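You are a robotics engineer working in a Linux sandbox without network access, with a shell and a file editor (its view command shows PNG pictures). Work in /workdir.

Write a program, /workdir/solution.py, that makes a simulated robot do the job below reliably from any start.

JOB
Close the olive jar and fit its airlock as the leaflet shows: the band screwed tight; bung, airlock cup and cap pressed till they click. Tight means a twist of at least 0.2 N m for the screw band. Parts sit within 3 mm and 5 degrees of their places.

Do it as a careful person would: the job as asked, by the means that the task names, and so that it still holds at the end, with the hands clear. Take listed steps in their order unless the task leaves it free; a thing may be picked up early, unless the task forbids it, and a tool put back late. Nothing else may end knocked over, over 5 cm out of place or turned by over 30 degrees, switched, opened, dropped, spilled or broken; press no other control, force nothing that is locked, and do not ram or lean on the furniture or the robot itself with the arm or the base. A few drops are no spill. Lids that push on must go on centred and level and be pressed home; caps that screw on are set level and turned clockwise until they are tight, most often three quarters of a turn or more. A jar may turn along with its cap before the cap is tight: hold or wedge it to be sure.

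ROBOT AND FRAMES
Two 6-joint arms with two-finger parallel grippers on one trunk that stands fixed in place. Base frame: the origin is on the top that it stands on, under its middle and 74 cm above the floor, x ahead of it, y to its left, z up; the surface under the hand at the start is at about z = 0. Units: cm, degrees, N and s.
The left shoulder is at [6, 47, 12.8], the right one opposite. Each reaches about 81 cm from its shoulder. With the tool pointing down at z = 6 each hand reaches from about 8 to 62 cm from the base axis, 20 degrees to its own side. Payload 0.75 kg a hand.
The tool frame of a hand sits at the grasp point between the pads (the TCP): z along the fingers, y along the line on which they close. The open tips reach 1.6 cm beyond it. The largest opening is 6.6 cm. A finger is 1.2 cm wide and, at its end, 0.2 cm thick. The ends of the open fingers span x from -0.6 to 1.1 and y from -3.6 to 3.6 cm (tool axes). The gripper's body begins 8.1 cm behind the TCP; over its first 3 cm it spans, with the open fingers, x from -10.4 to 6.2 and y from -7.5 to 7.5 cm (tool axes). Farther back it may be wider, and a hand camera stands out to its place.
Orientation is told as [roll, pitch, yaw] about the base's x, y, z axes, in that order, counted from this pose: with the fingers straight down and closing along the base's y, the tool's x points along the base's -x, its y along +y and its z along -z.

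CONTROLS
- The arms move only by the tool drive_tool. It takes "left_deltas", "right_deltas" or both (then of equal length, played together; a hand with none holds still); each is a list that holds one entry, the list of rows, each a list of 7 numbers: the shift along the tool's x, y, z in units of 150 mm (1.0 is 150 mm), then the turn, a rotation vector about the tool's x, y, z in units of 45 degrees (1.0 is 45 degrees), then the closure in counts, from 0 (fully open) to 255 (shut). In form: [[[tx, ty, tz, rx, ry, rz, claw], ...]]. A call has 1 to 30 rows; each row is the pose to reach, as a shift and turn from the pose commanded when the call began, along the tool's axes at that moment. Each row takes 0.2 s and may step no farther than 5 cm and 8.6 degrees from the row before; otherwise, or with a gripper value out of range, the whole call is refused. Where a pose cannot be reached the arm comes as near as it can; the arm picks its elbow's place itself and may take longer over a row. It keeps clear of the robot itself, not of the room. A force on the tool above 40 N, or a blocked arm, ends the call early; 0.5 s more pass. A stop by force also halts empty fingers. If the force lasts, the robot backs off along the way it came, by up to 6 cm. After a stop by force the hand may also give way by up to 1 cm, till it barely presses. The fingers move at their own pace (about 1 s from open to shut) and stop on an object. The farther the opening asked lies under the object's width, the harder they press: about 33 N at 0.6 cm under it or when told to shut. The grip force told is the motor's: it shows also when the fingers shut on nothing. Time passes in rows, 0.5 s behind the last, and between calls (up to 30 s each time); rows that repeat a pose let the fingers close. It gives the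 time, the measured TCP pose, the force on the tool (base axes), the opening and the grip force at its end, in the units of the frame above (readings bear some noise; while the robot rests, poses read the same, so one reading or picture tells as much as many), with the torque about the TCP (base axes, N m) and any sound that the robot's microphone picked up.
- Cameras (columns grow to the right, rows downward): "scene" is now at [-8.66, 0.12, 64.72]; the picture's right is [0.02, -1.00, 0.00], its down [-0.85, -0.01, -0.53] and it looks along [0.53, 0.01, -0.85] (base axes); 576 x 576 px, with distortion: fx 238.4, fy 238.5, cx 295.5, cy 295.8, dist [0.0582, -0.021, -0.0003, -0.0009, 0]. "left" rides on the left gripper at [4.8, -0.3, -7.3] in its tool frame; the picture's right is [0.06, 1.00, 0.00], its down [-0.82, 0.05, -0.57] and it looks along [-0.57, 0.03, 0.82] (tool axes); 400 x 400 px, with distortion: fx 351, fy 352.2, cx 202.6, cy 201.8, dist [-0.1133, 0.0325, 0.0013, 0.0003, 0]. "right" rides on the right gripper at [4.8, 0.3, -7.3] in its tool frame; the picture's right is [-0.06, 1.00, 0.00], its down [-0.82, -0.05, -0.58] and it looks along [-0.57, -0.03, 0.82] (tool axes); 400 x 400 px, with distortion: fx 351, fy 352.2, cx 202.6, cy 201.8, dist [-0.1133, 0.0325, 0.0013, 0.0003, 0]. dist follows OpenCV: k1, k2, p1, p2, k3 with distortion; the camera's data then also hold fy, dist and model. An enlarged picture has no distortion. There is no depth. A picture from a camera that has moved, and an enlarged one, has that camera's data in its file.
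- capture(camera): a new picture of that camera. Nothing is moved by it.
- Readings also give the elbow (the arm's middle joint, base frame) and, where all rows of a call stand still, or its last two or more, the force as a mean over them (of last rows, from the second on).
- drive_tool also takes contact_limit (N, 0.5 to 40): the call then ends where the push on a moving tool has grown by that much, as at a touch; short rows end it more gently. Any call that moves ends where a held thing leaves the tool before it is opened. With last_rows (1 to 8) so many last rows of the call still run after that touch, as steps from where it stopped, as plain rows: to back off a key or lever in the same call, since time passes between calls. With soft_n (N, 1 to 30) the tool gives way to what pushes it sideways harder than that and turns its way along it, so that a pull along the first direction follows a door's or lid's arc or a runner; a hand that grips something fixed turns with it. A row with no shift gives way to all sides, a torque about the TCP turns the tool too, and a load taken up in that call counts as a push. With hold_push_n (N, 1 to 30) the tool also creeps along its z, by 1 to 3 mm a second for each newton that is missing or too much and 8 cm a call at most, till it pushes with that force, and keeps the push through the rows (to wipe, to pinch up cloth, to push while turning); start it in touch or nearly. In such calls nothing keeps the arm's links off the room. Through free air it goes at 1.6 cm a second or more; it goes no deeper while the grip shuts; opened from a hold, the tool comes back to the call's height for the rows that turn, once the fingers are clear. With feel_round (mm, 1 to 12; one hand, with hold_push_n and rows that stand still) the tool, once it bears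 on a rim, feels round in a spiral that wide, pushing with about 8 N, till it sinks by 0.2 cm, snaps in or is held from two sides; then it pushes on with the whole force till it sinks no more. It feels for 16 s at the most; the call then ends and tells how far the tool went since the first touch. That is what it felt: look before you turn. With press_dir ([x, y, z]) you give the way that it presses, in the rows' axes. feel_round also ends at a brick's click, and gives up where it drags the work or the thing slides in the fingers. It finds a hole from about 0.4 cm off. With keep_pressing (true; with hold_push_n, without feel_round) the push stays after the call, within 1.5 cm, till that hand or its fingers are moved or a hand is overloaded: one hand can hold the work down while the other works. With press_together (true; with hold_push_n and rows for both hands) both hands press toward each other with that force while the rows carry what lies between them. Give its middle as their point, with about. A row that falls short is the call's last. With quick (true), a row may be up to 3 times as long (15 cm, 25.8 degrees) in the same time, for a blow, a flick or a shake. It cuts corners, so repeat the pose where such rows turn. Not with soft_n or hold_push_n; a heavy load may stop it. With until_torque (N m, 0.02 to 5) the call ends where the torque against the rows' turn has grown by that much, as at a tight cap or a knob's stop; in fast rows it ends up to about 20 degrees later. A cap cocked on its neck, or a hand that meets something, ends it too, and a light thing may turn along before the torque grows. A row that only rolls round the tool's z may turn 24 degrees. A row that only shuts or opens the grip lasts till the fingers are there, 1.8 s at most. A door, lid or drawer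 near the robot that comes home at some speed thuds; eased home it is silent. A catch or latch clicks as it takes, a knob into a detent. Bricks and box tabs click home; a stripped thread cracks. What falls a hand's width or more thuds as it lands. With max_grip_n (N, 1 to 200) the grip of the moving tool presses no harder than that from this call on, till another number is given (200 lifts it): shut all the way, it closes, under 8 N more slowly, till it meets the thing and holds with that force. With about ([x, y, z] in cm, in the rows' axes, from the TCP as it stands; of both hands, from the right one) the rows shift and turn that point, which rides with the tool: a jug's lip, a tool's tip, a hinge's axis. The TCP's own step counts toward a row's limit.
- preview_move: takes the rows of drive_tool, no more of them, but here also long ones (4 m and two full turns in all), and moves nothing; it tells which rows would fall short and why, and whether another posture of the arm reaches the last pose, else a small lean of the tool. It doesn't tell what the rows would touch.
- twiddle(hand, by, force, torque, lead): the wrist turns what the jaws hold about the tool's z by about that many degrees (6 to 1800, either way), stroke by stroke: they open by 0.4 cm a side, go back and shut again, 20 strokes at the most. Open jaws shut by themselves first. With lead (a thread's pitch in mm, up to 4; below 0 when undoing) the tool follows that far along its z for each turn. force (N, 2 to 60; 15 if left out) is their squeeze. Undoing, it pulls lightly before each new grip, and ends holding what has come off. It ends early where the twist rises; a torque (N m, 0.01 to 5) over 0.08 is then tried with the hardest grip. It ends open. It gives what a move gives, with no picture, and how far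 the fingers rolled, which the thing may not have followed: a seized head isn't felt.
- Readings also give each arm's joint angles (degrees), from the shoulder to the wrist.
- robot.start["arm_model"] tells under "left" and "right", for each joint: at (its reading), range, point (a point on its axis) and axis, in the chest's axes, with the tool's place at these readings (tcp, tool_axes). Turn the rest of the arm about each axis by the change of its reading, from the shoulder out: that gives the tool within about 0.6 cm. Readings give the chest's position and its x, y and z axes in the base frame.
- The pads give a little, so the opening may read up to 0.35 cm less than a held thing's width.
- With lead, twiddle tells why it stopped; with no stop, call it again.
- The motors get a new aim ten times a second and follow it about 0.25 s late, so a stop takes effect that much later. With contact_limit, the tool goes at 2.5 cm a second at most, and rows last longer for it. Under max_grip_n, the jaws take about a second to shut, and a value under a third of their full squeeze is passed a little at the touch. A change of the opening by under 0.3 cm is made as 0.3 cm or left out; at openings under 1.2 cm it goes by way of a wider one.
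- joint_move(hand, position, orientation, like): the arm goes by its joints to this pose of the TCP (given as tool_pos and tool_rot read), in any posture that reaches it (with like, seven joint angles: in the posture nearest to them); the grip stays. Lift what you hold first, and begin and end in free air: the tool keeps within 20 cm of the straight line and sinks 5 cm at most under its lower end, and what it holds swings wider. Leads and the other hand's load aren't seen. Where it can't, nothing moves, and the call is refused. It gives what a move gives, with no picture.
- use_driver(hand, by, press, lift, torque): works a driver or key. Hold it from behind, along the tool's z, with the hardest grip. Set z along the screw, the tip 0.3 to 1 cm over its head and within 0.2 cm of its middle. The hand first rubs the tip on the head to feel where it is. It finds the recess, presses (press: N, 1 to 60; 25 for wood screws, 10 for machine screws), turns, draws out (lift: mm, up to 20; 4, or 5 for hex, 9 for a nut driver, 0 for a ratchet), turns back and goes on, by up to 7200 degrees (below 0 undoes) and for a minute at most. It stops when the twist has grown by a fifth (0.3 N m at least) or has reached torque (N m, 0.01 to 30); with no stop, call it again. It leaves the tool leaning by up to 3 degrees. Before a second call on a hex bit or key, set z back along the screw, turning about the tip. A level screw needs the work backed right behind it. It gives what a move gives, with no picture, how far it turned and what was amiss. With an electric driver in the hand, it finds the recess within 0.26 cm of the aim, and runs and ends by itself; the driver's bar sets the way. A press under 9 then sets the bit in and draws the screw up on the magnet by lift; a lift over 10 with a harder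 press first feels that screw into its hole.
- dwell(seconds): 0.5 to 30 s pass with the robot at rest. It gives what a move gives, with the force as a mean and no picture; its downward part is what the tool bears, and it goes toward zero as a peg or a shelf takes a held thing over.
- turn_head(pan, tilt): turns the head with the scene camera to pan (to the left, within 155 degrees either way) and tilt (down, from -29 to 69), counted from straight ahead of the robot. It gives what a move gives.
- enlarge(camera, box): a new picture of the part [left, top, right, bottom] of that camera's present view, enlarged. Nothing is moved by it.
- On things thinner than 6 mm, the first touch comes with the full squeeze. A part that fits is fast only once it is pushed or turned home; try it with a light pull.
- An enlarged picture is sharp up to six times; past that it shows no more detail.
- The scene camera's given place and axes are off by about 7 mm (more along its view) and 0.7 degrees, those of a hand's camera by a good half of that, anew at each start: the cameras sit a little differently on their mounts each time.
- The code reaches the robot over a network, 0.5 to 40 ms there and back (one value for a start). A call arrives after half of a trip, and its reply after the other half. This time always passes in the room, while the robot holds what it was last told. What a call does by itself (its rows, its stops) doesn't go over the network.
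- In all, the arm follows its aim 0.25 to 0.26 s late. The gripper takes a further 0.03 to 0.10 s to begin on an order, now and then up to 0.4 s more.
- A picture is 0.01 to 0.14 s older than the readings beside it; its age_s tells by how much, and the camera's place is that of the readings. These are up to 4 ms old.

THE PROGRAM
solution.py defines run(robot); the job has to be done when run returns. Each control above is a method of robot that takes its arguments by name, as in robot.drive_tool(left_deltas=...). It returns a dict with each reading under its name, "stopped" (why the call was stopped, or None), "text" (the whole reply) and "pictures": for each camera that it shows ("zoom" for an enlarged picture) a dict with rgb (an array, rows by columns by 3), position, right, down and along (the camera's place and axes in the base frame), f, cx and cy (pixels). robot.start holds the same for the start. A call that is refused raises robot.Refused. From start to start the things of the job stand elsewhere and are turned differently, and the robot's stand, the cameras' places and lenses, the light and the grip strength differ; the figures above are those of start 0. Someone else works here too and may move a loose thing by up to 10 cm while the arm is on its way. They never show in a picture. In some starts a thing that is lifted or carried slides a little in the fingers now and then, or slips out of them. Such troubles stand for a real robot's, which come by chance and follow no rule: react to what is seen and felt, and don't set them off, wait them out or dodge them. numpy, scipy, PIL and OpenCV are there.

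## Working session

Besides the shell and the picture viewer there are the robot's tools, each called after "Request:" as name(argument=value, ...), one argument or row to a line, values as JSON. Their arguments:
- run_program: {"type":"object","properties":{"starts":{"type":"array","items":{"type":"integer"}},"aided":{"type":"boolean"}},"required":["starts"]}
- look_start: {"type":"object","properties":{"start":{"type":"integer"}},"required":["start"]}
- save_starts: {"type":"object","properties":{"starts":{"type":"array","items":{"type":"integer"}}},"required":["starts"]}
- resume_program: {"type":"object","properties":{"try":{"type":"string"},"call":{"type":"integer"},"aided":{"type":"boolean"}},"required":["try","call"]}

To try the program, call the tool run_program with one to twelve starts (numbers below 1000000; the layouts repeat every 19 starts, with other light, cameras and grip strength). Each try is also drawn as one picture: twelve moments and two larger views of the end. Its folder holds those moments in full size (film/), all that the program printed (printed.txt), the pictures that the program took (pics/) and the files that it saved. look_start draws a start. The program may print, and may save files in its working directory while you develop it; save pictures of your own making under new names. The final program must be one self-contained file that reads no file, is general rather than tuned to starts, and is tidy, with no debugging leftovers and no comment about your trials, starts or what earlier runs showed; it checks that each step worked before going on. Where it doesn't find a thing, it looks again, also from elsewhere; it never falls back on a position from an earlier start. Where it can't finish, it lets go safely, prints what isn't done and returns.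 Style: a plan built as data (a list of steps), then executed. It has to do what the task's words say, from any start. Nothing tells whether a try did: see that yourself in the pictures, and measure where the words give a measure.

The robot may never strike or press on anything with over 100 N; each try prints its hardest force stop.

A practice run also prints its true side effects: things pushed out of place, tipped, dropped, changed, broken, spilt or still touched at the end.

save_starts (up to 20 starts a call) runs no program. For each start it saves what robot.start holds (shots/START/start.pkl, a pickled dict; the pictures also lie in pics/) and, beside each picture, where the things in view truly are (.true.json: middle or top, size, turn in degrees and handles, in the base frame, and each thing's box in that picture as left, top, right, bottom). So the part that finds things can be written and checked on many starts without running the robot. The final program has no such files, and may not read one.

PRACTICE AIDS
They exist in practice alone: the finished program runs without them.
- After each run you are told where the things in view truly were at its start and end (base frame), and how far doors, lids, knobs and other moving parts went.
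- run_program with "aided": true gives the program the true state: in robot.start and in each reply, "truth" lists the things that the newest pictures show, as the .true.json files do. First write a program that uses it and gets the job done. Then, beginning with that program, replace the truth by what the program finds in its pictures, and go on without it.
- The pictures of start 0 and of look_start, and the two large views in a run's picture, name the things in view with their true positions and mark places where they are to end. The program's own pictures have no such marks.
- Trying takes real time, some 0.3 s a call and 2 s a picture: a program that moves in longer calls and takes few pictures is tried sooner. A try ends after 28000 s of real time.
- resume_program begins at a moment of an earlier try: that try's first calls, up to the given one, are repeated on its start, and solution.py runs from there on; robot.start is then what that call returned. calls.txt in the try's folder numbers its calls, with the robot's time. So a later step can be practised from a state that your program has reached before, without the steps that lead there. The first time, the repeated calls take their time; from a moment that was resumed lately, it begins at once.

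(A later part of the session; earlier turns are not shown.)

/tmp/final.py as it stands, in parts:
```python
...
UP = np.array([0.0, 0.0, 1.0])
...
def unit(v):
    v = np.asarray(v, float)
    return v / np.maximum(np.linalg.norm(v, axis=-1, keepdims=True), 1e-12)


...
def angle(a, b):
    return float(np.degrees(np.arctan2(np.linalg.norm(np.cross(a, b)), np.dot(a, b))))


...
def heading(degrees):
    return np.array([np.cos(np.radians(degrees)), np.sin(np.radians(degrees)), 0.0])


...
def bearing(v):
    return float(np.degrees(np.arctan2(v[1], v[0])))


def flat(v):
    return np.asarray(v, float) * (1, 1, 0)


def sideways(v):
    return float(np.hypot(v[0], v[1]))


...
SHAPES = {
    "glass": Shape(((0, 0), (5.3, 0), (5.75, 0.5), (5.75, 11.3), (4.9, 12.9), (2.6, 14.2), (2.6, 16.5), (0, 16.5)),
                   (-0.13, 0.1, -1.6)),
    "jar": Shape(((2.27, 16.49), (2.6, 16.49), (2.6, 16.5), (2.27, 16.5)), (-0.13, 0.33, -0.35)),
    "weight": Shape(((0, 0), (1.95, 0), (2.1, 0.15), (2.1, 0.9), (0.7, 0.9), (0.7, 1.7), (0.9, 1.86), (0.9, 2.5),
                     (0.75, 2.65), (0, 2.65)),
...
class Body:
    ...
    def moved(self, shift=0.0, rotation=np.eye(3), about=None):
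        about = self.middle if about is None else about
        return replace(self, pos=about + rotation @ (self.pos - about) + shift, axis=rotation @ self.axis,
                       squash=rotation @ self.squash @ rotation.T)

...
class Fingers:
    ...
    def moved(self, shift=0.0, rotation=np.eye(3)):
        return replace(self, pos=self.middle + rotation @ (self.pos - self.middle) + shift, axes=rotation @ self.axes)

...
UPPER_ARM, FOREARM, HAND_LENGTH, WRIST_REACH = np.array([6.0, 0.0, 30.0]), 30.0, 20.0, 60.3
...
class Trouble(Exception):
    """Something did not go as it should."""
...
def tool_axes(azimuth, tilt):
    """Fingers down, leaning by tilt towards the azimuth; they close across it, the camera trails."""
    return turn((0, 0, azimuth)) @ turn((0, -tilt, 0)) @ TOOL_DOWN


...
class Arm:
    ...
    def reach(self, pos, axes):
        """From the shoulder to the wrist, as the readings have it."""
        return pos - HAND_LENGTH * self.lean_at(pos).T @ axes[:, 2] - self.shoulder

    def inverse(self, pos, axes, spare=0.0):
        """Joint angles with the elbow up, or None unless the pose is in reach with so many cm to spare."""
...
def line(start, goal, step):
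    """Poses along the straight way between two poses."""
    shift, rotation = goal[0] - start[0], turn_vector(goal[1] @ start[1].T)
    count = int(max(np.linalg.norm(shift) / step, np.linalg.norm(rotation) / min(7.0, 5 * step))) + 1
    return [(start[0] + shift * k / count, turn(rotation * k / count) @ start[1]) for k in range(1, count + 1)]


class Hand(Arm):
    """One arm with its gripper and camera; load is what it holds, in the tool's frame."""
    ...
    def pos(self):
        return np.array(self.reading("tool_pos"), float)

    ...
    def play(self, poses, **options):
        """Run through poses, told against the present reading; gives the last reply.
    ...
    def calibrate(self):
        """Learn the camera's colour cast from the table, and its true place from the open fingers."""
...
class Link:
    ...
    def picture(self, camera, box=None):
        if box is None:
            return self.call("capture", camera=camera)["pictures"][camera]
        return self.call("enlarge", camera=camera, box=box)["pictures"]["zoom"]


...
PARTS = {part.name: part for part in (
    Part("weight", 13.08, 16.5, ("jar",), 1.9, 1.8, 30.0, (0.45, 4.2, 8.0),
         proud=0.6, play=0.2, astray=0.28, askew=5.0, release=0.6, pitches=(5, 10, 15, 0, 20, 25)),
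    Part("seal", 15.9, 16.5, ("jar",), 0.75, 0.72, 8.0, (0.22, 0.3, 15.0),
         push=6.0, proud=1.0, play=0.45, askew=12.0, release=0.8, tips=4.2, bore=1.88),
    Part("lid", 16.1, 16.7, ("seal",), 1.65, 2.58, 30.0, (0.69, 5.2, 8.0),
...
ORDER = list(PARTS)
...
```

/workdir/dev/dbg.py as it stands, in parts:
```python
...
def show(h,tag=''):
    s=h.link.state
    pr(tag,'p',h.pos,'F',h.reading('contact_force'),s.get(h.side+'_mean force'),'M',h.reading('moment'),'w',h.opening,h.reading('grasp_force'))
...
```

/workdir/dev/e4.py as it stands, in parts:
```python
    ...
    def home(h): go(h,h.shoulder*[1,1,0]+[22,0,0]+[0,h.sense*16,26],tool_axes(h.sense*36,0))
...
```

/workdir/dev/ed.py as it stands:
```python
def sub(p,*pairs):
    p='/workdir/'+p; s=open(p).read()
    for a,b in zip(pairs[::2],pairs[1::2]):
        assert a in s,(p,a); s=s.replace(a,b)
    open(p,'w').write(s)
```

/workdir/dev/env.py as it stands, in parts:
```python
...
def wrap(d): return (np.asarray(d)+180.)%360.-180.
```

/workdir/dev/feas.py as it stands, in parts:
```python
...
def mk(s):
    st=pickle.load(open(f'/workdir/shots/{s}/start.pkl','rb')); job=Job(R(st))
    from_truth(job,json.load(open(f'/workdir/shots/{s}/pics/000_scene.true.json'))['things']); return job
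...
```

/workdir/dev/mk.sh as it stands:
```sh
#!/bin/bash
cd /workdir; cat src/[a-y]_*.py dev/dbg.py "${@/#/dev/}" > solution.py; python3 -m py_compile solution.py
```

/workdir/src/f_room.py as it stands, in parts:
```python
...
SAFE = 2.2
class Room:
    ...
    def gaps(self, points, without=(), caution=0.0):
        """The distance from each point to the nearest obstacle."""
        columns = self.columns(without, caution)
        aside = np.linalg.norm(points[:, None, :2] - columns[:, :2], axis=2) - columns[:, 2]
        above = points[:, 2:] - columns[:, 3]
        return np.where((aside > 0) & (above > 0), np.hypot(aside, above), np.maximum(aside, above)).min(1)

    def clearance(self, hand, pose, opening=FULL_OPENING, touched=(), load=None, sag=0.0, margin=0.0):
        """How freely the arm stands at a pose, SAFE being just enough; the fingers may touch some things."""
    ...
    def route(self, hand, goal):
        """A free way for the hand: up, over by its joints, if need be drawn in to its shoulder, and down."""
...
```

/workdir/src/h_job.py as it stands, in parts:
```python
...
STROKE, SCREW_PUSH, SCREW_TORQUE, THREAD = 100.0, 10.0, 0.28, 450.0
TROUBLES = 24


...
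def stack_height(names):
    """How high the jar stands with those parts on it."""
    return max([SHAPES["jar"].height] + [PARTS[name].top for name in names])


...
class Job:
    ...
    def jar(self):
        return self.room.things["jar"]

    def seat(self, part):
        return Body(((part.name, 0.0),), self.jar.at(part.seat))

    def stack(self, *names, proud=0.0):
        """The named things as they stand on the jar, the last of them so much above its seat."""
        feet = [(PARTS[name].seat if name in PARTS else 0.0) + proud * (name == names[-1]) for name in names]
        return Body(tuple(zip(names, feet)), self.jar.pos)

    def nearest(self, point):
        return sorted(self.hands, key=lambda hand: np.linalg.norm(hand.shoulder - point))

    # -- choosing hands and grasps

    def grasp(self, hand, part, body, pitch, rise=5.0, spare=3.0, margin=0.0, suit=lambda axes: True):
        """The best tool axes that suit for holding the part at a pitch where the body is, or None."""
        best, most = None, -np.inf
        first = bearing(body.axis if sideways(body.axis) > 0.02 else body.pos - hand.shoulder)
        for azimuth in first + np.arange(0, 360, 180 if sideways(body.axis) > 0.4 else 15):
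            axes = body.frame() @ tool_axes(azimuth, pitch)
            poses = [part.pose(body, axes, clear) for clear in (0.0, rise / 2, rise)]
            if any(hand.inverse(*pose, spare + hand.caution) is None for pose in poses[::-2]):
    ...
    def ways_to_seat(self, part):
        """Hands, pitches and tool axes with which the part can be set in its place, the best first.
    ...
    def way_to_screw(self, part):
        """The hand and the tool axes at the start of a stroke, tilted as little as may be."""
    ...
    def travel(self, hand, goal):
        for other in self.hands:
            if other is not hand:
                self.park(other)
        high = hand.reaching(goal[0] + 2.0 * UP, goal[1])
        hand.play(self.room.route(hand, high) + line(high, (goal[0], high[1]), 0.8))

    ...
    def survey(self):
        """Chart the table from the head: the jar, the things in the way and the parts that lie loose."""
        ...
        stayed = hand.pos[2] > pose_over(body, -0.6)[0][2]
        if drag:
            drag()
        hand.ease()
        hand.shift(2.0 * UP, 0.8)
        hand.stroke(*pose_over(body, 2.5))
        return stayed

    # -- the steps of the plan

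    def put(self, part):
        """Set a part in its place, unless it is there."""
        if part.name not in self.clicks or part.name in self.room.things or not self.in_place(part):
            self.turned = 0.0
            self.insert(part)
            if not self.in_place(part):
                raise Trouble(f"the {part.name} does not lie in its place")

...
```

View /workdir/runs/052_start51/film.png

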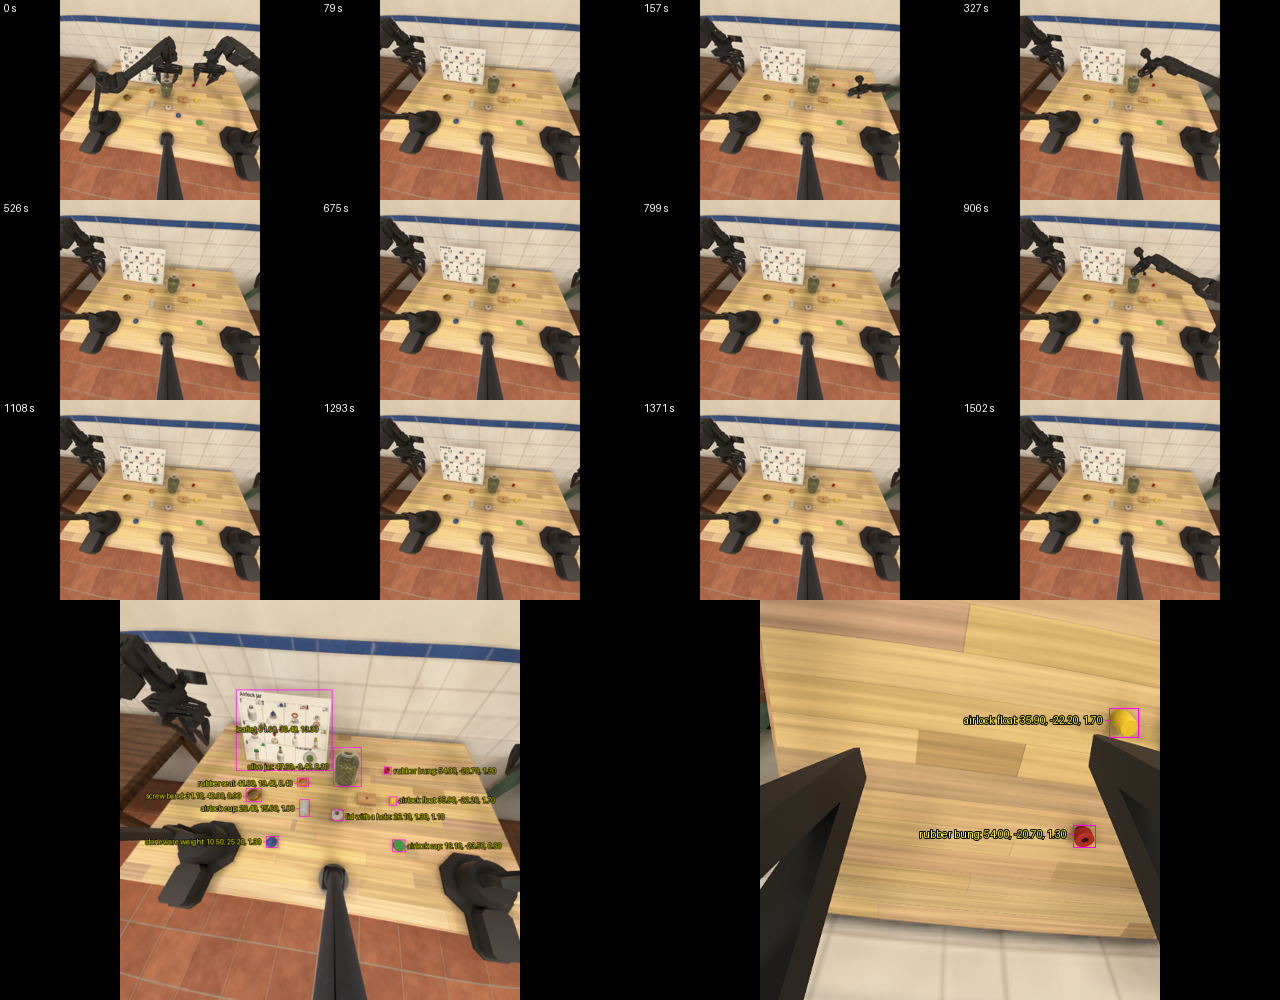

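```bash
cd /workdir/dev; cat feas.py | head -50; cat x_stand.py
```

```text
from env import *
import multiprocessing as mp
exec(open('/workdir/dev/dbg.py').read().split('def from_truth')[1].split('def resumed')[0].join(['def from_truth','']))
class R:
    def __init__(s,st): s.start=st
def mk(s):
    st=pickle.load(open(f'/workdir/shots/{s}/start.pkl','rb')); job=Job(R(st))
    from_truth(job,json.load(open(f'/workdir/shots/{s}/pics/000_scene.true.json'))['things']); return job
def one(s):
    job=mk(s); 
    try: h,ax=job.way_to_screw(PARTS['band']); o=f"{h.side} tilt {angle(-UP,ax[:,2]):.0f}"
    except Trouble as e: o=str(e)
    return f"{s} jar {job.room.things['jar'].pos[:2]} screw {o}"
if __name__=='__main__':
    with mp.Pool(2) as p:
        for r in p.imap(one,range(19)): print(r)
_sd=Job.set_down
def sd(self,hand,part,spot,axes):
    pr('SETDOWN slant',round(spot.slant),'at',spot.middle); _sd(self,hand,part,spot,axes); tell(self,part.name,'set')
Job.set_down=sd
def tumble(job,part,tilt=104):
    body=job.find(part.name)
    ways=((h,p,job.grasp(h,part,body,p)) for p in (50,45,40,35,30,20) for h in job.nearest(body.pos))
    hand,pitch,axes=next(w for w in ways if w[2] is not None)
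    if not job.take(hand,part,axes): return tumble(job,part,tilt)
    def ways():
        for t in range(tilt,60,-8):
            for spot in job.free_spots(body,0):
              if 15<spot.pos[0]<42:
                for roll in (160,-160):
                    for z in (10,12.5,15):
                        yield spot.pos+z*UP,tool_axes(bearing(spot.pos-hand.shoulder),t)@turn((0,0,roll))
    for pose in ways():
        if hand.inverse(*pose,3.) is not None and job.room.clearance(hand,pose,load=hand.load)>SAFE:
            try: job.room.route(hand,pose)
            except Trouble: continue
            job.travel(hand,pose); break
    pr('TUMBLE',part.name,hand.held.slant,hand.held.middle)
    hand.let_go(6.); hand.retreat()
def pair(robot):
    T={KEY[t['name']]:t for t in robot.start['truth']}
    k=int(round(abs(T['jar']['centre'][0]*10)+abs(T['jar']['centre'][1]*10)))
    names=['weight','seal','lid','band','cap']
    return [PARTS[names[(k+2*j)%5]] for j in range(2)]
@experiment
def run(robot):
    job=Job(robot); job.survey()
    for h in job.hands: h.calibrate()
    for part in pair(robot):
        try: tumble(job,part)
        except (Trouble,StopIteration): pass
        for n in range(4):
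            try:
                job.withdraw(); job.survey(); t=tell(job,part.name,'lies'); b=job.room.things.get(part.name); pr('THOUGHT',b and (b.middle,b.slant))
                if n==0: print(part.name,t and t['tilt'])
                if not t or t['tilt']<10 and n==0 or t['centre'][2]<0: break
                hand,_=job.fetch(part); t=tell(job,part.name,'FETCHED'); print('fetched',part.name,t and t['tilt']); break
            except Trouble as e: print(part.name,e)
        else: pr('FAILED',part.name); print('FAILED',part.name)
        try: job.withdraw(); job.survey()
        except Trouble: pass
```

```bash
cd /workdir/dev; cat > t_far.py <<'E'
from feas import *
job=mk(13)
for d in (53,55,56,57,58,59,60):
    job.jar.pos=np.array([6,47,0])+d*heading(-49.5)
    o=[]
    for n,p in PARTS.items():
        job.room.stack_top=stack_height(ORDER[:ORDER.index(n)])
        try:
            h,pitch,ax=job.ways_to_seat(p)[0]
            pose=p.pose(job.seat(p),ax,p.entry-p.seat+2)
            o.append(f"{n} {pitch} sp{WRIST_REACH-np.linalg.norm(h.reach(*pose)):.1f}")
        except Trouble: o.append(n+' NO')
    try: h,ax=job.way_to_screw(PARTS['band']); o.append(f"screw {angle(-UP,ax[:,2]):.0f}")
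    except Trouble as e: o.append('screw NO')
    print(d,' | '.join(o))
E
python3 t_far.py
```

```text
53 weight 15 sp5.1 | seal 15 sp5.6 | lid 15 sp5.1 | band -15 sp4.7 | bung 15 sp4.2 | cup 55 sp17.4 | float 30 sp5.0 | cap 25 sp4.6 | screw NO
55 weight 20 sp5.2 | seal 15 sp4.3 | lid 20 sp5.2 | band -20 sp5.3 | bung 20 sp4.3 | cup 55 sp15.8 | float 30 sp3.4 | cap 30 sp4.8 | screw NO
56 weight 20 sp4.3 | seal 20 sp4.8 | lid 20 sp4.3 | band -20 sp4.4 | bung 25 sp5.2 | cup 55 sp14.9 | float 30 sp2.6 | cap 30 sp4.0 | screw NO
57 weight 25 sp5.3 | seal 20 sp4.3 | lid 25 sp5.3 | band 25 sp5.6 | bung 25 sp4.4 | cup 55 sp14.0 | float 30 sp1.8 | cap 30 sp3.2 | screw NO
58 weight 25 sp4.4 | seal 25 sp4.9 | lid 25 sp4.4 | band 25 sp4.7 | bung 30 sp5.4 | cup 55 sp13.2 | float 30 sp1.0 | cap 30 sp2.4 | screw NO
59 weight 25 sp3.5 | seal 25 sp4.0 | lid 30 sp5.4 | band 25 sp3.8 | bung 30 sp4.5 | cup 55 sp12.3 | float 30 sp0.2 | cap 30 sp1.6 | screw NO
60 weight 25 sp2.6 | seal 30 sp5.0 | lid 30 sp4.5 | band 25 sp2.9 | bung 30 sp3.6 | cup 55 sp11.4 | float NO | cap 30 sp0.7 | screw NO
```

```bash
cd /workdir/dev; cat > t_far.py <<'E'
from feas import *
job=mk(13); job.room.stack_top=18.3
for d in (48,50,52,53,54,55,56,57,58,59,60):
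    job.jar.pos=np.array([6,47,0])+d*heading(-49.5)
    try: h,ax=job.way_to_screw(PARTS['band']); print(d,f"screw {angle(-UP,ax[:,2]):.0f}")
    except Trouble as e: print(d,'screw NO')
E
python3 t_far.py; cd ..; grep -h "SURVEY" runs/0{35,39,51,52}_start{7,26,45,13,32,51,19,38,57}/log.txt 2>/dev/null | sed 's/.*jar\[//;s/\].*//' | awk '{d1=sqrt(($1-6)^2+($2-47)^2); d2=sqrt(($1-6)^2+($2+47)^2); printf "%.1f ", d1<d2?d1:d2}'
```

```text
48 screw 0
50 screw 0
52 screw 2
53 screw 6
54 screw 10
55 screw 14
56 screw 18
57 screw 22
58 screw 26
59 screw 30
60 screw 34
55.2 55.5 55.1 55.1 55.1 55.1 55.1 55.1 55.1 55.4 55.5 55.2 55.0 55.0 55.1 55.8 55.6 55.8 54.9 54.2 54.2 54.2 54.4 54.5 54.2 54.3 54.3 55.4 55.1 55.5 55.1 53.5 53.8 55.1 62.4 62.4 61.8 61.8 62.5 62.4 62.4 62.4 62.4 62.4 62.4 62.5 62.5 62.4 62.4 62.4 62.4 62.5 62.4 62.4 62.4 62.4 62.4 54.6 54.9 54.6 
```

```bash
cd /workdir/dev; cat > t_moved.py <<'E'
from feas import *
def one(s):
    job=mk(s); p0=job.jar.pos.copy(); out=[]; n=0
    for a in range(0,360,45):
        p=p0+9*heading(a)
        if job.room.gaps(p[None],['jar']).min()<5.0: continue
        n+=1
        job.jar.pos=p; d=min(sideways(p-h.shoulder) for h in job.hands); o=[]
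        if d>56.5: out.append(f"{p[:2]} far {d:.0f}"); continue
        for name in ('weight','band','cup','cap'):
            part=PARTS[name]; job.room.stack_top=stack_height(ORDER[:ORDER.index(name)])
            try: job.ways_to_seat(part)
            except Trouble: o.append(name)
        job.room.stack_top=18.3
        try: job.way_to_screw(PARTS['band'])
        except Trouble: o.append('screw')
        if o: out.append(f"{p[:2]} d {d:.0f} NO {o}")
    return f"{s} {p0[:2]} n {n}: "+'; '.join(out)
if __name__=='__main__':
    with mp.Pool(2) as p:
        for r in p.imap(one,range(19)): print(r,flush=True)
E
time timeout 560 python3 t_moved.py
```

```text
0 [35.8 -1.9] n 6: [44.8 -1.9] far 59
1 [28.   5.3] n 5: 
2 [28.8 -4.4] n 3: 
3 [30.   2.2] n 6: [36.36  8.56] d 49 NO ['screw']
4 [24.5 10.4] n 7: 
5 [16.9  6.6] n 5: 
6 [23.5  3.2] n 6: 
7 [40.8  3.8] n 3: [47.16 -2.56] far 61
8 [27.6 -8. ] n 5: 
9 [30.5 10.1] n 5: 
10 [19.6 -4.5] n 8: [10.6 -4.5] d 43 NO ['screw']
11 [27.9 -6.1] n 5: 
12 [17.8 -7.1] n 8: [ 8.8 -7.1] d 40 NO ['screw']
13 [41.7  5.1] n 3: [48.06 -1.26] far 62
14 [21.8  5.1] n 6: 
15 [30.4 -3. ] n 6: 
16 [25.4  5.2] n 6: 
17 [20.8 10. ] n 7: 
18 [23.5  8.9] n 3: 
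real	5m14.787s
user	10m5.207s
sys	0m0.140s
```

```bash
cd /workdir/dev; grep -n "def way_to_screw" -A 14 ../src/h_job.py; grep -n "def start_afresh" -A 14 ../src/h_job.py; grep -n "JAR_RANGE\|way_to_push" ../src/*.py
```

```text
132:    def way_to_screw(self, part):
133-        """The hand and the tool axes at the start of a stroke, tilted as little as may be."""
134-        seat = self.seat(part).moved(part.short * UP)
135-        for tilt in range(0, 45, 2):
136-            for hand in self.nearest(seat.pos):
137-                ends = [tool_axes(bearing(seat.pos - hand.shoulder) + side * STROKE / 2, tilt) for side in (1, -1)]
138-                poses = [part.pose(seat, axes, clear) for axes in ends for clear in (0.0, 3.0)]
139-                if all(hand.inverse(*pose, 1.3 + hand.caution / 2) is not None
140-                       and self.room.clearance(hand, pose, touched=["jar"]) > SAFE for pose in poses):
141-                    return hand, ends[0]
142-        raise Trouble(f"no hand can turn the {part.name}")
143-
144-    # -- getting about
145-
146-    def travel(self, hand, goal):
571:    def start_afresh(self, plan, step):
572-        """Chart the table anew; gives the step that puts the part now due, or an earlier one that has come off."""
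573-        self.withdraw()
574-        self.survey()
575-        for hand in self.hands:
576-            if not hand.calibrated:
577-                hand.calibrate()
578-        due = ORDER.index(plan[step][1])
579-        while due and ORDER[due - 1] in self.room.things and not self.in_place(PARTS[ORDER[due - 1]]):
580-            due -= 1
581-        return plan.index(("put", ORDER[due]))
582-
583-    def execute(self, plan):
584-        """Work through the steps, starting afresh after each trouble; gives those that are not done."""
585-        step = 0
```

```bash
cd /workdir/dev; cat > t_sc.py <<'E'
from feas import *
def desc(job):
    job.room.stack_top=18.3
    try: h,ax=job.way_to_screw(PARTS['band'])
    except Trouble: return 'NO'
    return f"{h.side} tilt {angle(-UP,ax[:,2]):.0f} skew {wrap(bearing(ax[:,1])-90-50-bearing(job.jar.pos-h.shoulder)):.0f}"
for s in range(19): print(s,desc(mk(s)),end=' | ')
print()
for s,p in ((3,(36.36,8.56)),(10,(10.6,-4.5)),(12,(8.8,-7.1)),(13,(44,12)),(7,(43,12))):
    job=mk(s); job.jar.pos=np.array([*p,0.]); print(s,p,desc(job))
E
python3 t_sc.py
cat > e3.py <<'E'
from ed import sub
sub('src/h_job.py',
'''        """The hand and the tool axes at the start of a stroke, tilted as little as may be."""
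        seat = self.seat(part).moved(part.short * UP)
        for tilt in range(0, 45, 2):
            for hand in self.nearest(seat.pos):
                ends = [tool_axes(bearing(seat.pos - hand.shoulder) + side * STROKE / 2, tilt) for side in (1, -1)]
                poses = [part.pose(seat, axes, clear) for axes in ends for clear in (0.0, 3.0)]
                if all(hand.inverse(*pose, 1.3 + hand.caution / 2) is not None
                       and self.room.clearance(hand, pose, touched=["jar"]) > SAFE for pose in poses):
                    return hand, ends[0]
        raise Trouble(f"no hand can turn the {part.name}")
''','''        """The hand and the tool axes at the start of a stroke, tilted and turned aside as little as may be."""
        seat = self.seat(part).moved(part.short * UP)
        for tilt, aside in sorted(product(range(0, 45, 2), range(-90, 91, 30)), key=lambda w: w[0] + 0.1 * abs(w[1])):
            for hand in self.nearest(seat.pos):
                middle = bearing(seat.pos - hand.shoulder) + aside
                stroke = [tool_axes(middle + share * STROKE, tilt) for share in (0.5, 0.0, -0.5)]
                poses = [part.pose(seat, axes, clear) for axes in stroke for clear in (0.0, 3.0)]
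                if all(hand.inverse(*pose, 1.3 + hand.caution / 2) is not None
                       and self.room.clearance(hand, pose, touched=["jar"]) > SAFE for pose in poses):
                    return hand, stroke[0]
        raise Trouble(f"no hand can turn the {part.name}")

    def way_to_push(self):
        """A hand and its poses for a push low on the glass that brings the jar nearer to a shoulder, or None."""
        here, radius, rest = flat(self.jar.pos), SHAPES["glass"].radius, copy(self.room)
        rest.things = {name: body for name, body in self.room.things.items() if name != "jar"}
        least = min(radius + 1.0, rest.gaps(here[None])[0] - 0.3)
        ways = [far * heading(azimuth) for far in range(3, 14, 2) for azimuth in range(0, 360, 10)]
        ways = [way for way in ways if self.remoteness(here + way) < self.remoteness(here) - 1.0
                and rest.gaps(np.linspace(here, here + way, 8)).min() > least]
        for way in sorted(ways, key=lambda w: max(self.remoteness(here + w), JAR_RANGE - 3.5) + 0.1 * sideways(w)):
            first = here - (radius + 3.0) * unit(way) + 5.5 * UP
            for hand, tilt in product(self.hands, (60, 50, 70)):
                poses = [(first + far * unit(way), tool_axes(bearing(way), tilt))
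                         for far in np.linspace(0.0, sideways(way) + 4.0, 4)]
                if all(hand.inverse(*pose, 2.5) is not None and rest.clearance(hand, pose) > SAFE for pose in poses):
                    return hand, poses, here + way
        return None
''',
'''    # -- choosing hands and grasps
''','''    def remoteness(self, point):
        return min(sideways(hand.shoulder - point) for hand in self.hands)

    # -- choosing hands and grasps
''',
'''TROUBLES = 24
''','''JAR_RANGE = 56.5                        # how far from a shoulder the jar may stand for all that is done to it
TROUBLES = 24
''',
'''    # -- the steps of the plan
''','''    def bring_near(self):
        """If the jar stands out of reach, slide it nearer with the open fingers, for it is too heavy to lift."""
        for _ in range(4):
            way = self.way_to_push() if self.remoteness(self.jar.pos) > JAR_RANGE else None
            if not way:
                return
            hand, poses, goal = way
            hand.claw = 0.0
            self.travel(hand, poses[0])
            hand.play(line(poses[0], poses[-1], 0.5))
            hand.play(line(hand.pose, poses[0], 1.0))
            self.jar.pos = goal
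            self.survey()

    # -- the steps of the plan
''',
'''                hand.calibrate()
        due''','''                hand.calibrate()
        self.bring_near()
        due''')
E
PYTHONPATH=. python3 e3.py; python3 t_sc.py
cat > t_push.py <<'E'
from feas import *
def one(s):
    job=mk(s); p0=job.jar.pos.copy(); out=[]
    for far,a in product((5,7.5,10),range(-90,91,22)):
        p=p0+far*heading(a); job.jar.pos=p
        if job.room.gaps(p[None],['jar']).min()<5.0 or job.remoteness(p)<56.5: continue
        o=f"{s} {p[:2]} d {job.remoteness(p):.1f}"
        for _ in range(4):
            t=time.time(); w=job.way_to_push()
            if not w: o+=' NONE'; break
            h,poses,goal=w
            h.link.state[h.side+'_tool_pos']=list(h.home[0])
            try: job.room.route(h,poses[0]); r=''
            except Trouble: r='NOROUTE'
            o+=f" -> {h.side} az {bearing(goal-job.jar.pos):.0f} far {sideways(goal-job.jar.pos):.0f} tilt {angle(-UP,poses[0][1][:,2]):.0f} d {job.remoteness(goal):.1f} {r} ({time.time()-t:.1f}s)"
            job.jar.pos=goal
            if job.remoteness(goal)<56.5: break
        out.append(o)
    return '\n'.join(out)
if __name__=='__main__':
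    with mp.Pool(2) as p:
        for r in p.imap(one,(0,2,3,7,13,15)): print(r,flush=True)
E
time python3 t_push.py
```

```text
0 right tilt 10 skew 0 | 1 left tilt 0 skew 0 | 2 right tilt 0 skew 0 | 3 left tilt 0 skew 0 | 4 left tilt 0 skew 0 | 5 left tilt 0 skew 0 | 6 left tilt 0 skew 0 | 7 left tilt 16 skew 0 | 8 right tilt 0 skew 0 | 9 left tilt 0 skew 0 | 10 right tilt 0 skew 0 | 11 right tilt 0 skew -0 | 12 right tilt 0 skew 0 | 13 left tilt 14 skew 0 | 14 left tilt 0 skew 0 | 15 right tilt 0 skew 0 | 16 left tilt 0 skew 0 | 17 left tilt 0 skew 0 | 18 left tilt 0 skew 0 | 
3 (36.36, 8.56) NO
10 (10.6, -4.5) NO
12 (8.8, -7.1) NO
13 (44, 12) left tilt 0 skew 0
7 (43, 12) left tilt 0 skew 0
0 right tilt 10 skew 0 | 1 left tilt 0 skew 0 | 2 right tilt 0 skew 0 | 3 left tilt 0 skew 0 | 4 left tilt 0 skew 0 | 5 left tilt 0 skew 0 | 6 left tilt 0 skew 0 | 7 left tilt 16 skew 0 | 8 right tilt 0 skew 0 | 9 left tilt 0 skew 0 | 10 right tilt 0 skew 0 | 11 right tilt 0 skew -0 | 12 right tilt 0 skew 0 | 13 left tilt 14 skew 0 | 14 left tilt 0 skew 0 | 15 right tilt 0 skew 0 | 16 left tilt 0 skew 0 | 17 left tilt 0 skew 0 | 18 left tilt 0 skew 0 | 
3 (36.36, 8.56) NO
10 (10.6, -4.5) right tilt 22 skew 60
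12 (8.8, -7.1) right tilt 22 skew 60
13 (44, 12) left tilt 0 skew 0
7 (43, 12) left tilt 0 skew 0
0 [40.8  -2.07] d 56.8 -> right az 110 far 9 tilt 60 d 51.6  (0.4s)
0 [40.5  -0.19] d 58.2 -> right az 110 far 7 tilt 60 d 51.8  (0.3s)
0 [39.52  1.45] d 56.6 -> right az 100 far 5 tilt 60 d 52.1  (0.3s)
0 [43.3  -2.16] d 58.3 -> right az 120 far 9 tilt 60 d 52.8  (0.3s)
0 [42.85  0.67] d 59.2 -> right az 120 far 5 tilt 60 d 54.3  (0.5s)
0 [44.94 -5.97] d 56.6 -> right az 120 far 13 tilt 60 d 52.9  (0.5s)
0 [45.79 -2.25] d 59.9 -> right az 120 far 7 tilt 60 d 56.4  (0.6s)
0 [45.2   1.52] d 60.1 -> right az 110 far 3 tilt 60 d 57.3  (0.5s) NONE

3 [39.99  1.85] d 56.5 -> right az 90 far 5 tilt 60 d 52.6  (0.3s)
7 [40.8 -1.2] d 57.5 -> right az 110 far 7 tilt 60 d 52.8  (0.3s)
7 [42.67 -0.84] d 59.0 -> right az 100 far 9 tilt 60 d 52.5  (0.3s)
7 [44.27  0.2 ] d 60.5 -> right az 120 far 9 tilt 70 d 51.6  (0.3s)
7 [43.61 -3.15] d 57.8 -> right az 110 far 11 tilt 60 d 52.3  (0.2s)
7 [46.01 -1.6 ] d 60.5 -> left az -70 far 3 tilt 60 d 59.1  (0.7s) NONE
7 [44.55 -5.47] d 56.7 -> left az -70 far 9 tilt 60 d 53.2  (0.3s)
7 [47.75 -3.39] d 60.4 NONE
13 [41.7  0.1] d 58.9 -> right az 100 far 7 tilt 60 d 52.8  (0.3s)
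13 [43.57  0.46] d 59.8 -> right az 120 far 7 tilt 60 d 52.9  (0.3s)
13 [45.17  1.5 ] d 60.0 -> right az 110 far 9 tilt 60 d 51.7  (0.3s)
13 [46.27  3.07] d 59.6 NONE
13 [46.7   4.93] d 58.5 NONE
13 [41.7 -2.4] d 57.1 -> right az 110 far 9 tilt 60 d 52.4  (0.3s)
13 [44.51 -1.85] d 59.3 -> right az 100 far 11 tilt 60 d 52.8  (0.3s)
13 [46.91 -0.3 ] d 62.1 -> right az 110 far 3 tilt 50 d 59.7  (0.6s) NONE
13 [48.55  2.05] d 61.9 NONE
13 [45.45 -4.17] d 58.2 -> left az -80 far 9 tilt 50 d 53.3  (0.3s)
13 [48.65 -2.09] d 61.9 NONE
13 [50.84  1.03] d 64.2 NONE
15 [39.8   0.42] d 57.6 -> left az -120 far 5 tilt 50 d 53.3  (0.5s)
real	0m8.660s
user	0m12.973s
sys	0m0.043s
```

```bash
cd /workdir/dev; cat > e4.py <<'E'
from ed import sub
sub('src/h_job.py',
'''        """A hand and its poses for a push low on the glass that brings the jar nearer to a shoulder, or None."""
''','''        """A hand, its poses and the goal for a push low on the glass that brings the jar nearer, or None.

        The outer face of an open finger pushes; it looks a little forward, for the finger is a wedge."""
''',
'''            first = here - (radius + 3.0) * unit(way) + 5.5 * UP
            for hand, tilt in product(self.hands, (60, 50, 70)):
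                poses = [(first + far * unit(way), tool_axes(bearing(way), tilt))
                         for far in np.linspace(0.0, sideways(way) + 4.0, 4)]
''','''            for hand, side, tilt in product(self.hands, (1, -1), (60, 70)):
                axes = tool_axes(bearing(way) - 72.0 * side, tilt)
                touch = here - radius * unit(way) + 6.0 * UP - axes @ (0.0, 4.2 * side, -0.9)
                poses = [(touch + far * unit(way), axes) for far in np.linspace(-3.0, sideways(way) + 1.5, 4)]
''')
E
PYTHONPATH=. python3 e4.py; time python3 t_push.py
```

```text
0 [40.8  -2.07] d 56.8 -> right az 130 far 9 tilt 60 d 51.2  (0.4s)
0 [40.5  -0.19] d 58.2 -> right az 130 far 7 tilt 60 d 51.5  (0.3s)
0 [39.52  1.45] d 56.6 -> right az 110 far 5 tilt 60 d 51.8  (0.3s)
0 [43.3  -2.16] d 58.3 -> right az 130 far 9 tilt 60 d 52.7  (0.4s)
0 [42.85  0.67] d 59.2 -> right az 130 far 7 tilt 60 d 52.2  (0.3s)
0 [44.94 -5.97] d 56.6 -> left az -80 far 7 tilt 60 d 52.7  (0.5s)
0 [45.79 -2.25] d 59.9 -> right az 130 far 11 tilt 70 d 52.3  (0.4s)
0 [45.2   1.52] d 60.1 -> right az 150 far 9 tilt 60 d 51.6  (0.3s)

3 [39.99  1.85] d 56.5 -> right az 90 far 5 tilt 60 d 52.6  (0.3s)
7 [40.8 -1.2] d 57.5 -> right az 150 far 5 tilt 60 d 54.9  (0.9s)
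7 [42.67 -0.84] d 59.0 -> right az 160 far 9 tilt 60 d 52.9  (0.4s)
7 [44.27  0.2 ] d 60.5 -> right az 140 far 9 tilt 60 d 51.6  (0.3s)
7 [43.61 -3.15] d 57.8 -> right az 140 far 7 tilt 60 d 55.9  (0.8s)
7 [46.01 -1.6 ] d 60.5 -> right az 140 far 11 tilt 60 d 52.2  (0.3s)
7 [44.55 -5.47] d 56.7 -> left az -80 far 7 tilt 60 d 52.7  (0.2s)
7 [47.75 -3.39] d 60.4 -> right az 140 far 13 tilt 60 d 52.7  (0.3s)
13 [41.7  0.1] d 58.9 -> right az 150 far 7 tilt 60 d 52.6  (0.4s)
13 [43.57  0.46] d 59.8 -> right az 130 far 7 tilt 60 d 52.8  (0.3s)
13 [45.17  1.5 ] d 60.0 -> right az 140 far 7 tilt 60 d 53.1  (0.3s)
13 [46.27  3.07] d 59.6 -> right az 130 far 7 tilt 70 d 52.6  (0.3s)
13 [46.7   4.93] d 58.5 -> right az 130 far 7 tilt 70 d 51.6  (0.3s)
13 [41.7 -2.4] d 57.1 NONE
13 [44.51 -1.85] d 59.3 -> left az -80 far 11 tilt 60 d 53.0  (0.4s)
13 [46.91 -0.3 ] d 62.1 -> right az 140 far 11 tilt 60 d 51.7  (0.3s)
13 [48.55  2.05] d 61.9 -> right az 150 far 11 tilt 70 d 51.5  (0.3s)
13 [45.45 -4.17] d 58.2 -> left az -80 far 9 tilt 60 d 53.3  (0.3s)
13 [48.65 -2.09] d 61.9 -> right az 150 far 13 tilt 60 d 52.9  (0.3s)
13 [50.84  1.03] d 64.2 NONE
15 [39.8   0.42] d 57.6 -> left az -130 far 7 tilt 60 d 51.3  (0.4s)
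real	0m7.640s
user	0m11.794s
sys	0m0.056s
```

```bash
cd /workdir/dev; cat > x_push.py <<'E'
@experiment
def run(robot):
    global JAR_RANGE
    job=Job(robot); job.survey()
    for h in job.hands: h.calibrate()
    JAR_RANGE=job.remoteness(job.jar.pos)-3.0
    _w=job.way_to_push
    def w():
        r=_w()
        print('from',job.jar.pos[:2],'plan',r and (r[0].side,r[2][:2],round(angle(-UP,r[1][0][1][:,2]))))
        return r
    job.way_to_push=w
    _p=Hand.play
    def p(self,poses,**o):
        r=_p(self,poses,**o); show(self,f'goal {poses[-1][0]}'); self.link.picture('scene'); return r
    Hand.play=p
    job.bring_near(); print('end',job.jar.pos[:2],job.remoteness(job.jar.pos),JAR_RANGE)
E
./mk.sh x_push.py
```

```text
(no output)
```

Request:
run_program(
  starts=[0,7,13,3,15,2],
  aided=true,
)

```text
start 0: the program ran to its end; ended at 41 s after 20 calls; force stops 0; side effects: none; picture: runs/053_start0/film.png
truly, at the start (base frame, cm): olive jar middle [35.8, -1.9, 8.3], turned -153.0 degrees; stoneware weight middle [14.0, -5.2, 1.3], turned -83.0 degrees; rubber seal middle [15.7, 34.1, 0.4], turned 129.0 degrees; lid with a hole middle [29.0, 13.6, 1.1], turned -144.0 degrees; airlock float middle [21.8, 1.8, 1.7], turned -37.0 degrees; screw band middle [36.6, 23.0, 0.9], turned -67.0 degrees; rubber bung middle [25.8, -24.7, 1.3], turned -91.0 degrees; airlock cup middle [19.2, -13.6, 1.8], turned -100.0 degrees; airlock cap middle [26.1, -31.3, 0.6], turned 84.0 degrees; airlock holder middle [30.5, -16.0, 1.1], turned -90.0 degrees; leaflet middle [55.2, 33.4, 13.3], turned -97.0 degrees
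truly, at the end (base frame, cm): olive jar middle [29.1, 6.1, 8.3], turned -168.0 degrees; stoneware weight middle [14.0, -5.2, 1.3], turned -83.0 degrees; rubber seal middle [15.7, 34.1, 0.4], turned 129.0 degrees; lid with a hole middle [28.9, 14.3, 1.1], turned -145.0 degrees; airlock float middle [21.8, 1.8, 1.7], turned -37.0 degrees; screw band middle [36.6, 23.0, 0.9], turned -67.0 degrees; rubber bung middle [25.8, -24.7, 1.3], turned -91.0 degrees; airlock cup middle [19.2, -13.6, 1.8], turned -100.0 degrees; airlock cap middle [26.1, -31.3, 0.6], turned 84.0 degrees; leaflet middle [55.2, 33.4, 13.3], turned -97.0 degrees; airlock holder middle [30.5, -16.0, 1.1], turned -90.0 degrees
from [35.17 -1.69] plan ('right', array([28.28,  4.1 ]), 60)
end [28.35  6.27] 46.471739001273114 50.89311848441393

start 7: the program ran to its end; ended at 39 s after 20 calls; force stops 0; side effects: none; picture: runs/053_start7/film.png
truly, at the start (base frame, cm): olive jar middle [40.8, 3.8, 8.3], turned -9.0 degrees; stoneware weight middle [11.8, 16.8, 1.3], turned -127.0 degrees; rubber seal middle [29.3, 24.9, 0.4], turned 34.0 degrees; lid with a hole middle [33.9, 16.0, 1.1], turned 100.0 degrees; airlock float middle [39.1, -27.2, 1.7], turned 174.0 degrees; screw band middle [43.1, 31.6, 0.9], turned -55.0 degrees; rubber bung middle [25.8, -26.7, 1.3], turned 147.0 degrees; airlock cup middle [13.2, -20.2, 1.8], turned 118.0 degrees; airlock cap middle [14.7, -2.7, 0.6], turned -83.0 degrees; airlock holder middle [35.5, -11.0, 1.1], turned -90.0 degrees; leaflet middle [62.9, 25.3, 13.3], turned -98.0 degrees
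truly, at the end (base frame, cm): olive jar middle [37.2, 7.2, 8.3], turned -12.0 degrees; stoneware weight middle [11.8, 16.8, 1.3], turned -127.0 degrees; rubber seal middle [29.3, 24.9, 0.4], turned 34.0 degrees; lid with a hole middle [33.9, 16.0, 1.1], turned 100.0 degrees; airlock float middle [39.1, -27.2, 1.7], turned 174.0 degrees; screw band middle [43.1, 31.6, 0.9], turned -55.0 degrees; rubber bung middle [25.8, -26.7, 1.3], turned 147.0 degrees; airlock cup middle [13.2, -20.2, 1.8], turned 118.0 degrees; airlock cap middle [14.7, -2.7, 0.6], turned -83.0 degrees
from [39.77  3.38] plan ('right', array([35.44,  5.88]), 60)
end [36.35  6.64] 50.501607624964294 52.175022850646464

start 13: the program ran to its end; ended at 39 s after 20 calls; force stops 0; side effects: none; picture: runs/053_start13/film.png
truly, at the start (base frame, cm): olive jar middle [41.7, 5.1, 8.3], turned 17.0 degrees; stoneware weight middle [19.9, -7.4, 1.3], turned 83.0 degrees; rubber seal middle [41.8, 19.4, 0.4], turned -33.0 degrees; lid with a hole middle [26.1, 1.3, 1.1], turned 16.0 degrees; airlock float middle [35.9, -22.2, 1.7], turned -161.0 degrees; screw band middle [31.1, 40.0, 0.9], turned -33.0 degrees; rubber bung middle [54.0, -20.7, 1.3], turned -98.0 degrees; airlock cup middle [26.4, 15.6, 1.8], turned 99.0 degrees; airlock cap middle [16.1, -23.5, 0.6], turned -17.0 degrees; airlock holder middle [35.5, -11.0, 1.1], turned -90.0 degrees; leaflet middle [61.6, 30.4, 13.3], turned -92.0 degrees
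truly, at the end (base frame, cm): olive jar middle [38.3, 9.0, 8.3], turned 10.0 degrees; stoneware weight middle [19.9, -7.4, 1.3], turned 83.0 degrees; rubber seal middle [41.8, 19.4, 0.4], turned -33.0 degrees; lid with a hole middle [26.1, 1.3, 1.1], turned 16.0 degrees; airlock float middle [35.9, -22.2, 1.7], turned -161.0 degrees; screw band middle [31.1, 40.0, 0.9], turned -33.0 degrees; rubber bung middle [54.0, -20.7, 1.3], turned -98.0 degrees; airlock cup middle [26.4, 15.6, 1.8], turned 99.0 degrees; airlock cap middle [16.1, -23.5, 0.6], turned -17.0 degrees; leaflet middle [61.6, 30.4, 13.3], turned -92.0 degrees
from [42.23  5.12] plan ('right', array([36.86,  9.62]), 60)
end [38.84  8.87] 50.3281050106809 52.383629308048114

start 3: the program ran to its end; ended at 42 s after 20 calls; force stops 0; side effects: none; picture: runs/053_start3/film.png
truly, at the start (base frame, cm): olive jar middle [30.0, 2.2, 8.3], turned 95.0 degrees; stoneware weight middle [27.4, 18.5, 1.3], turned -40.0 degrees; rubber seal middle [18.6, 24.5, 0.4], turned 110.0 degrees; lid with a hole middle [10.9, 8.9, 1.1], turned 177.0 degrees; airlock float middle [17.8, 3.7, 1.7], turned -43.0 degrees; screw band middle [22.5, 35.8, 0.9], turned -10.0 degrees; rubber bung middle [23.0, -27.5, 1.3], turned 99.0 degrees; airlock cup middle [7.6, -15.1, 1.8], turned 94.0 degrees; airlock cap middle [23.4, -20.8, 0.6], turned -115.0 degrees; airlock holder middle [20.5, -11.0, 1.1], turned -90.0 degrees; leaflet middle [47.2, 36.7, 13.3], turned -103.0 degrees
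truly, at the end (base frame, cm): olive jar middle [28.8, 10.9, 8.3], turned 83.0 degrees; stoneware weight middle [27.4, 18.6, 1.3], turned -40.0 degrees; rubber seal middle [18.6, 24.5, 0.4], turned 110.0 degrees; lid with a hole middle [10.9, 8.9, 1.1], turned 177.0 degrees; airlock float middle [17.8, 3.7, 1.7], turned -43.0 degrees; screw band middle [22.5, 35.8, 0.9], turned -10.0 degrees; rubber bung middle [23.0, -27.5, 1.3], turned 99.0 degrees; airlock cup middle [7.6, -15.1, 1.8], turned 94.0 degrees; airlock cap middle [23.4, -20.8, 0.6], turned -115.0 degrees; leaflet middle [47.2, 36.7, 13.3], turned -103.0 degrees
from [29.62  2.45] plan ('right', array([27.23,  9.03]), 60)
end [28.09 10.96] 42.258927043929894 47.41091171306696

start 15: the program ran to its end; ended at 39 s after 20 calls; force stops 0; side effects: none; picture: runs/053_start15/film.png
truly, at the start (base frame, cm): olive jar middle [30.4, -3.0, 8.3], turned -150.0 degrees; stoneware weight middle [17.9, 6.8, 1.3], turned 53.0 degrees; rubber seal middle [31.3, 9.8, 0.4], turned -83.0 degrees; lid with a hole middle [48.5, -15.6, 1.1], turned 140.0 degrees; airlock float middle [19.7, -14.2, 1.7], turned -104.0 degrees; screw band middle [15.2, 19.0, 0.9], turned 57.0 degrees; rubber bung middle [42.8, 6.6, 1.3], turned 146.0 degrees; airlock cup middle [28.8, -42.5, 1.8], turned -51.0 degrees; airlock cap middle [12.4, -11.8, 0.6], turned 42.0 degrees; airlock holder middle [35.5, -21.0, 1.1], turned -90.0 degrees; leaflet middle [67.1, 17.5, 13.3], turned -83.0 degrees
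truly, at the end (base frame, cm): olive jar middle [29.9, -9.3, 8.3], turned -151.0 degrees; stoneware weight middle [17.9, 6.8, 1.3], turned 53.0 degrees; rubber seal middle [31.3, 9.8, 0.4], turned -83.0 degrees; lid with a hole middle [48.5, -15.6, 1.1], turned 140.0 degrees; airlock float middle [19.7, -14.2, 1.7], turned -104.0 degrees; screw band middle [15.2, 19.0, 0.9], turned 57.0 degrees; rubber bung middle [42.8, 6.6, 1.3], turned 146.0 degrees; airlock cup middle [28.8, -42.5, 1.8], turned -51.0 degrees; airlock cap middle [12.4, -11.8, 0.6], turned 42.0 degrees; airlock holder middle [35.5, -21.0, 1.1], turned -90.0 degrees
from [29.98 -1.87] plan ('left', array([27.59, -8.45]), 60)
end [29.4  -8.22] 45.28899850993713 48.103668171582534

start 2: the program ran to its end; ended at 40 s after 20 calls; force stops 0; side effects: none; picture: runs/053_start2/film.png
truly, at the start (base frame, cm): olive jar middle [28.8, -4.4, 8.3], turned -92.0 degrees; stoneware weight middle [10.5, 6.9, 1.3], turned 84.0 degrees; rubber seal middle [19.1, 23.4, 0.4], turned -59.0 degrees; lid with a hole middle [43.6, 2.6, 1.1], turned 43.0 degrees; airlock float middle [29.1, -16.4, 1.7], turned -14.0 degrees; screw band middle [32.6, 16.7, 0.9], turned 0.0 degrees; rubber bung middle [46.8, -14.0, 1.3], turned 47.0 degrees; airlock cup middle [21.3, 5.3, 1.8], turned -85.0 degrees; airlock cap middle [17.5, -9.9, 0.6], turned 17.0 degrees; airlock holder middle [35.5, -21.0, 1.1], turned -90.0 degrees; leaflet middle [61.9, 25.5, 13.3], turned -89.0 degrees
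truly, at the end (base frame, cm): olive jar middle [26.8, -6.8, 8.3], turned -89.0 degrees; stoneware weight middle [10.5, 6.9, 1.3], turned 84.0 degrees; rubber seal middle [19.1, 23.4, 0.4], turned -59.0 degrees; lid with a hole middle [43.6, 2.6, 1.1], turned 43.0 degrees; airlock float middle [29.1, -16.4, 1.7], turned -14.0 degrees; screw band middle [32.6, 16.7, 0.9], turned 0.0 degrees; rubber bung middle [46.8, -14.0, 1.3], turned 47.0 degrees; airlock cup middle [21.3, 5.3, 1.8], turned -85.0 degrees; airlock cap middle [17.5, -9.9, 0.6], turned 17.0 degrees; airlock holder middle [35.5, -21.0, 1.1], turned -90.0 degrees; leaflet middle [61.9, 25.5, 13.3], turned -89.0 degrees
from [28.26 -4.49] plan ('left', array([25.96, -6.42]), 60)
end [26.07 -7.34] 44.45528125532542 44.99318625009838
```

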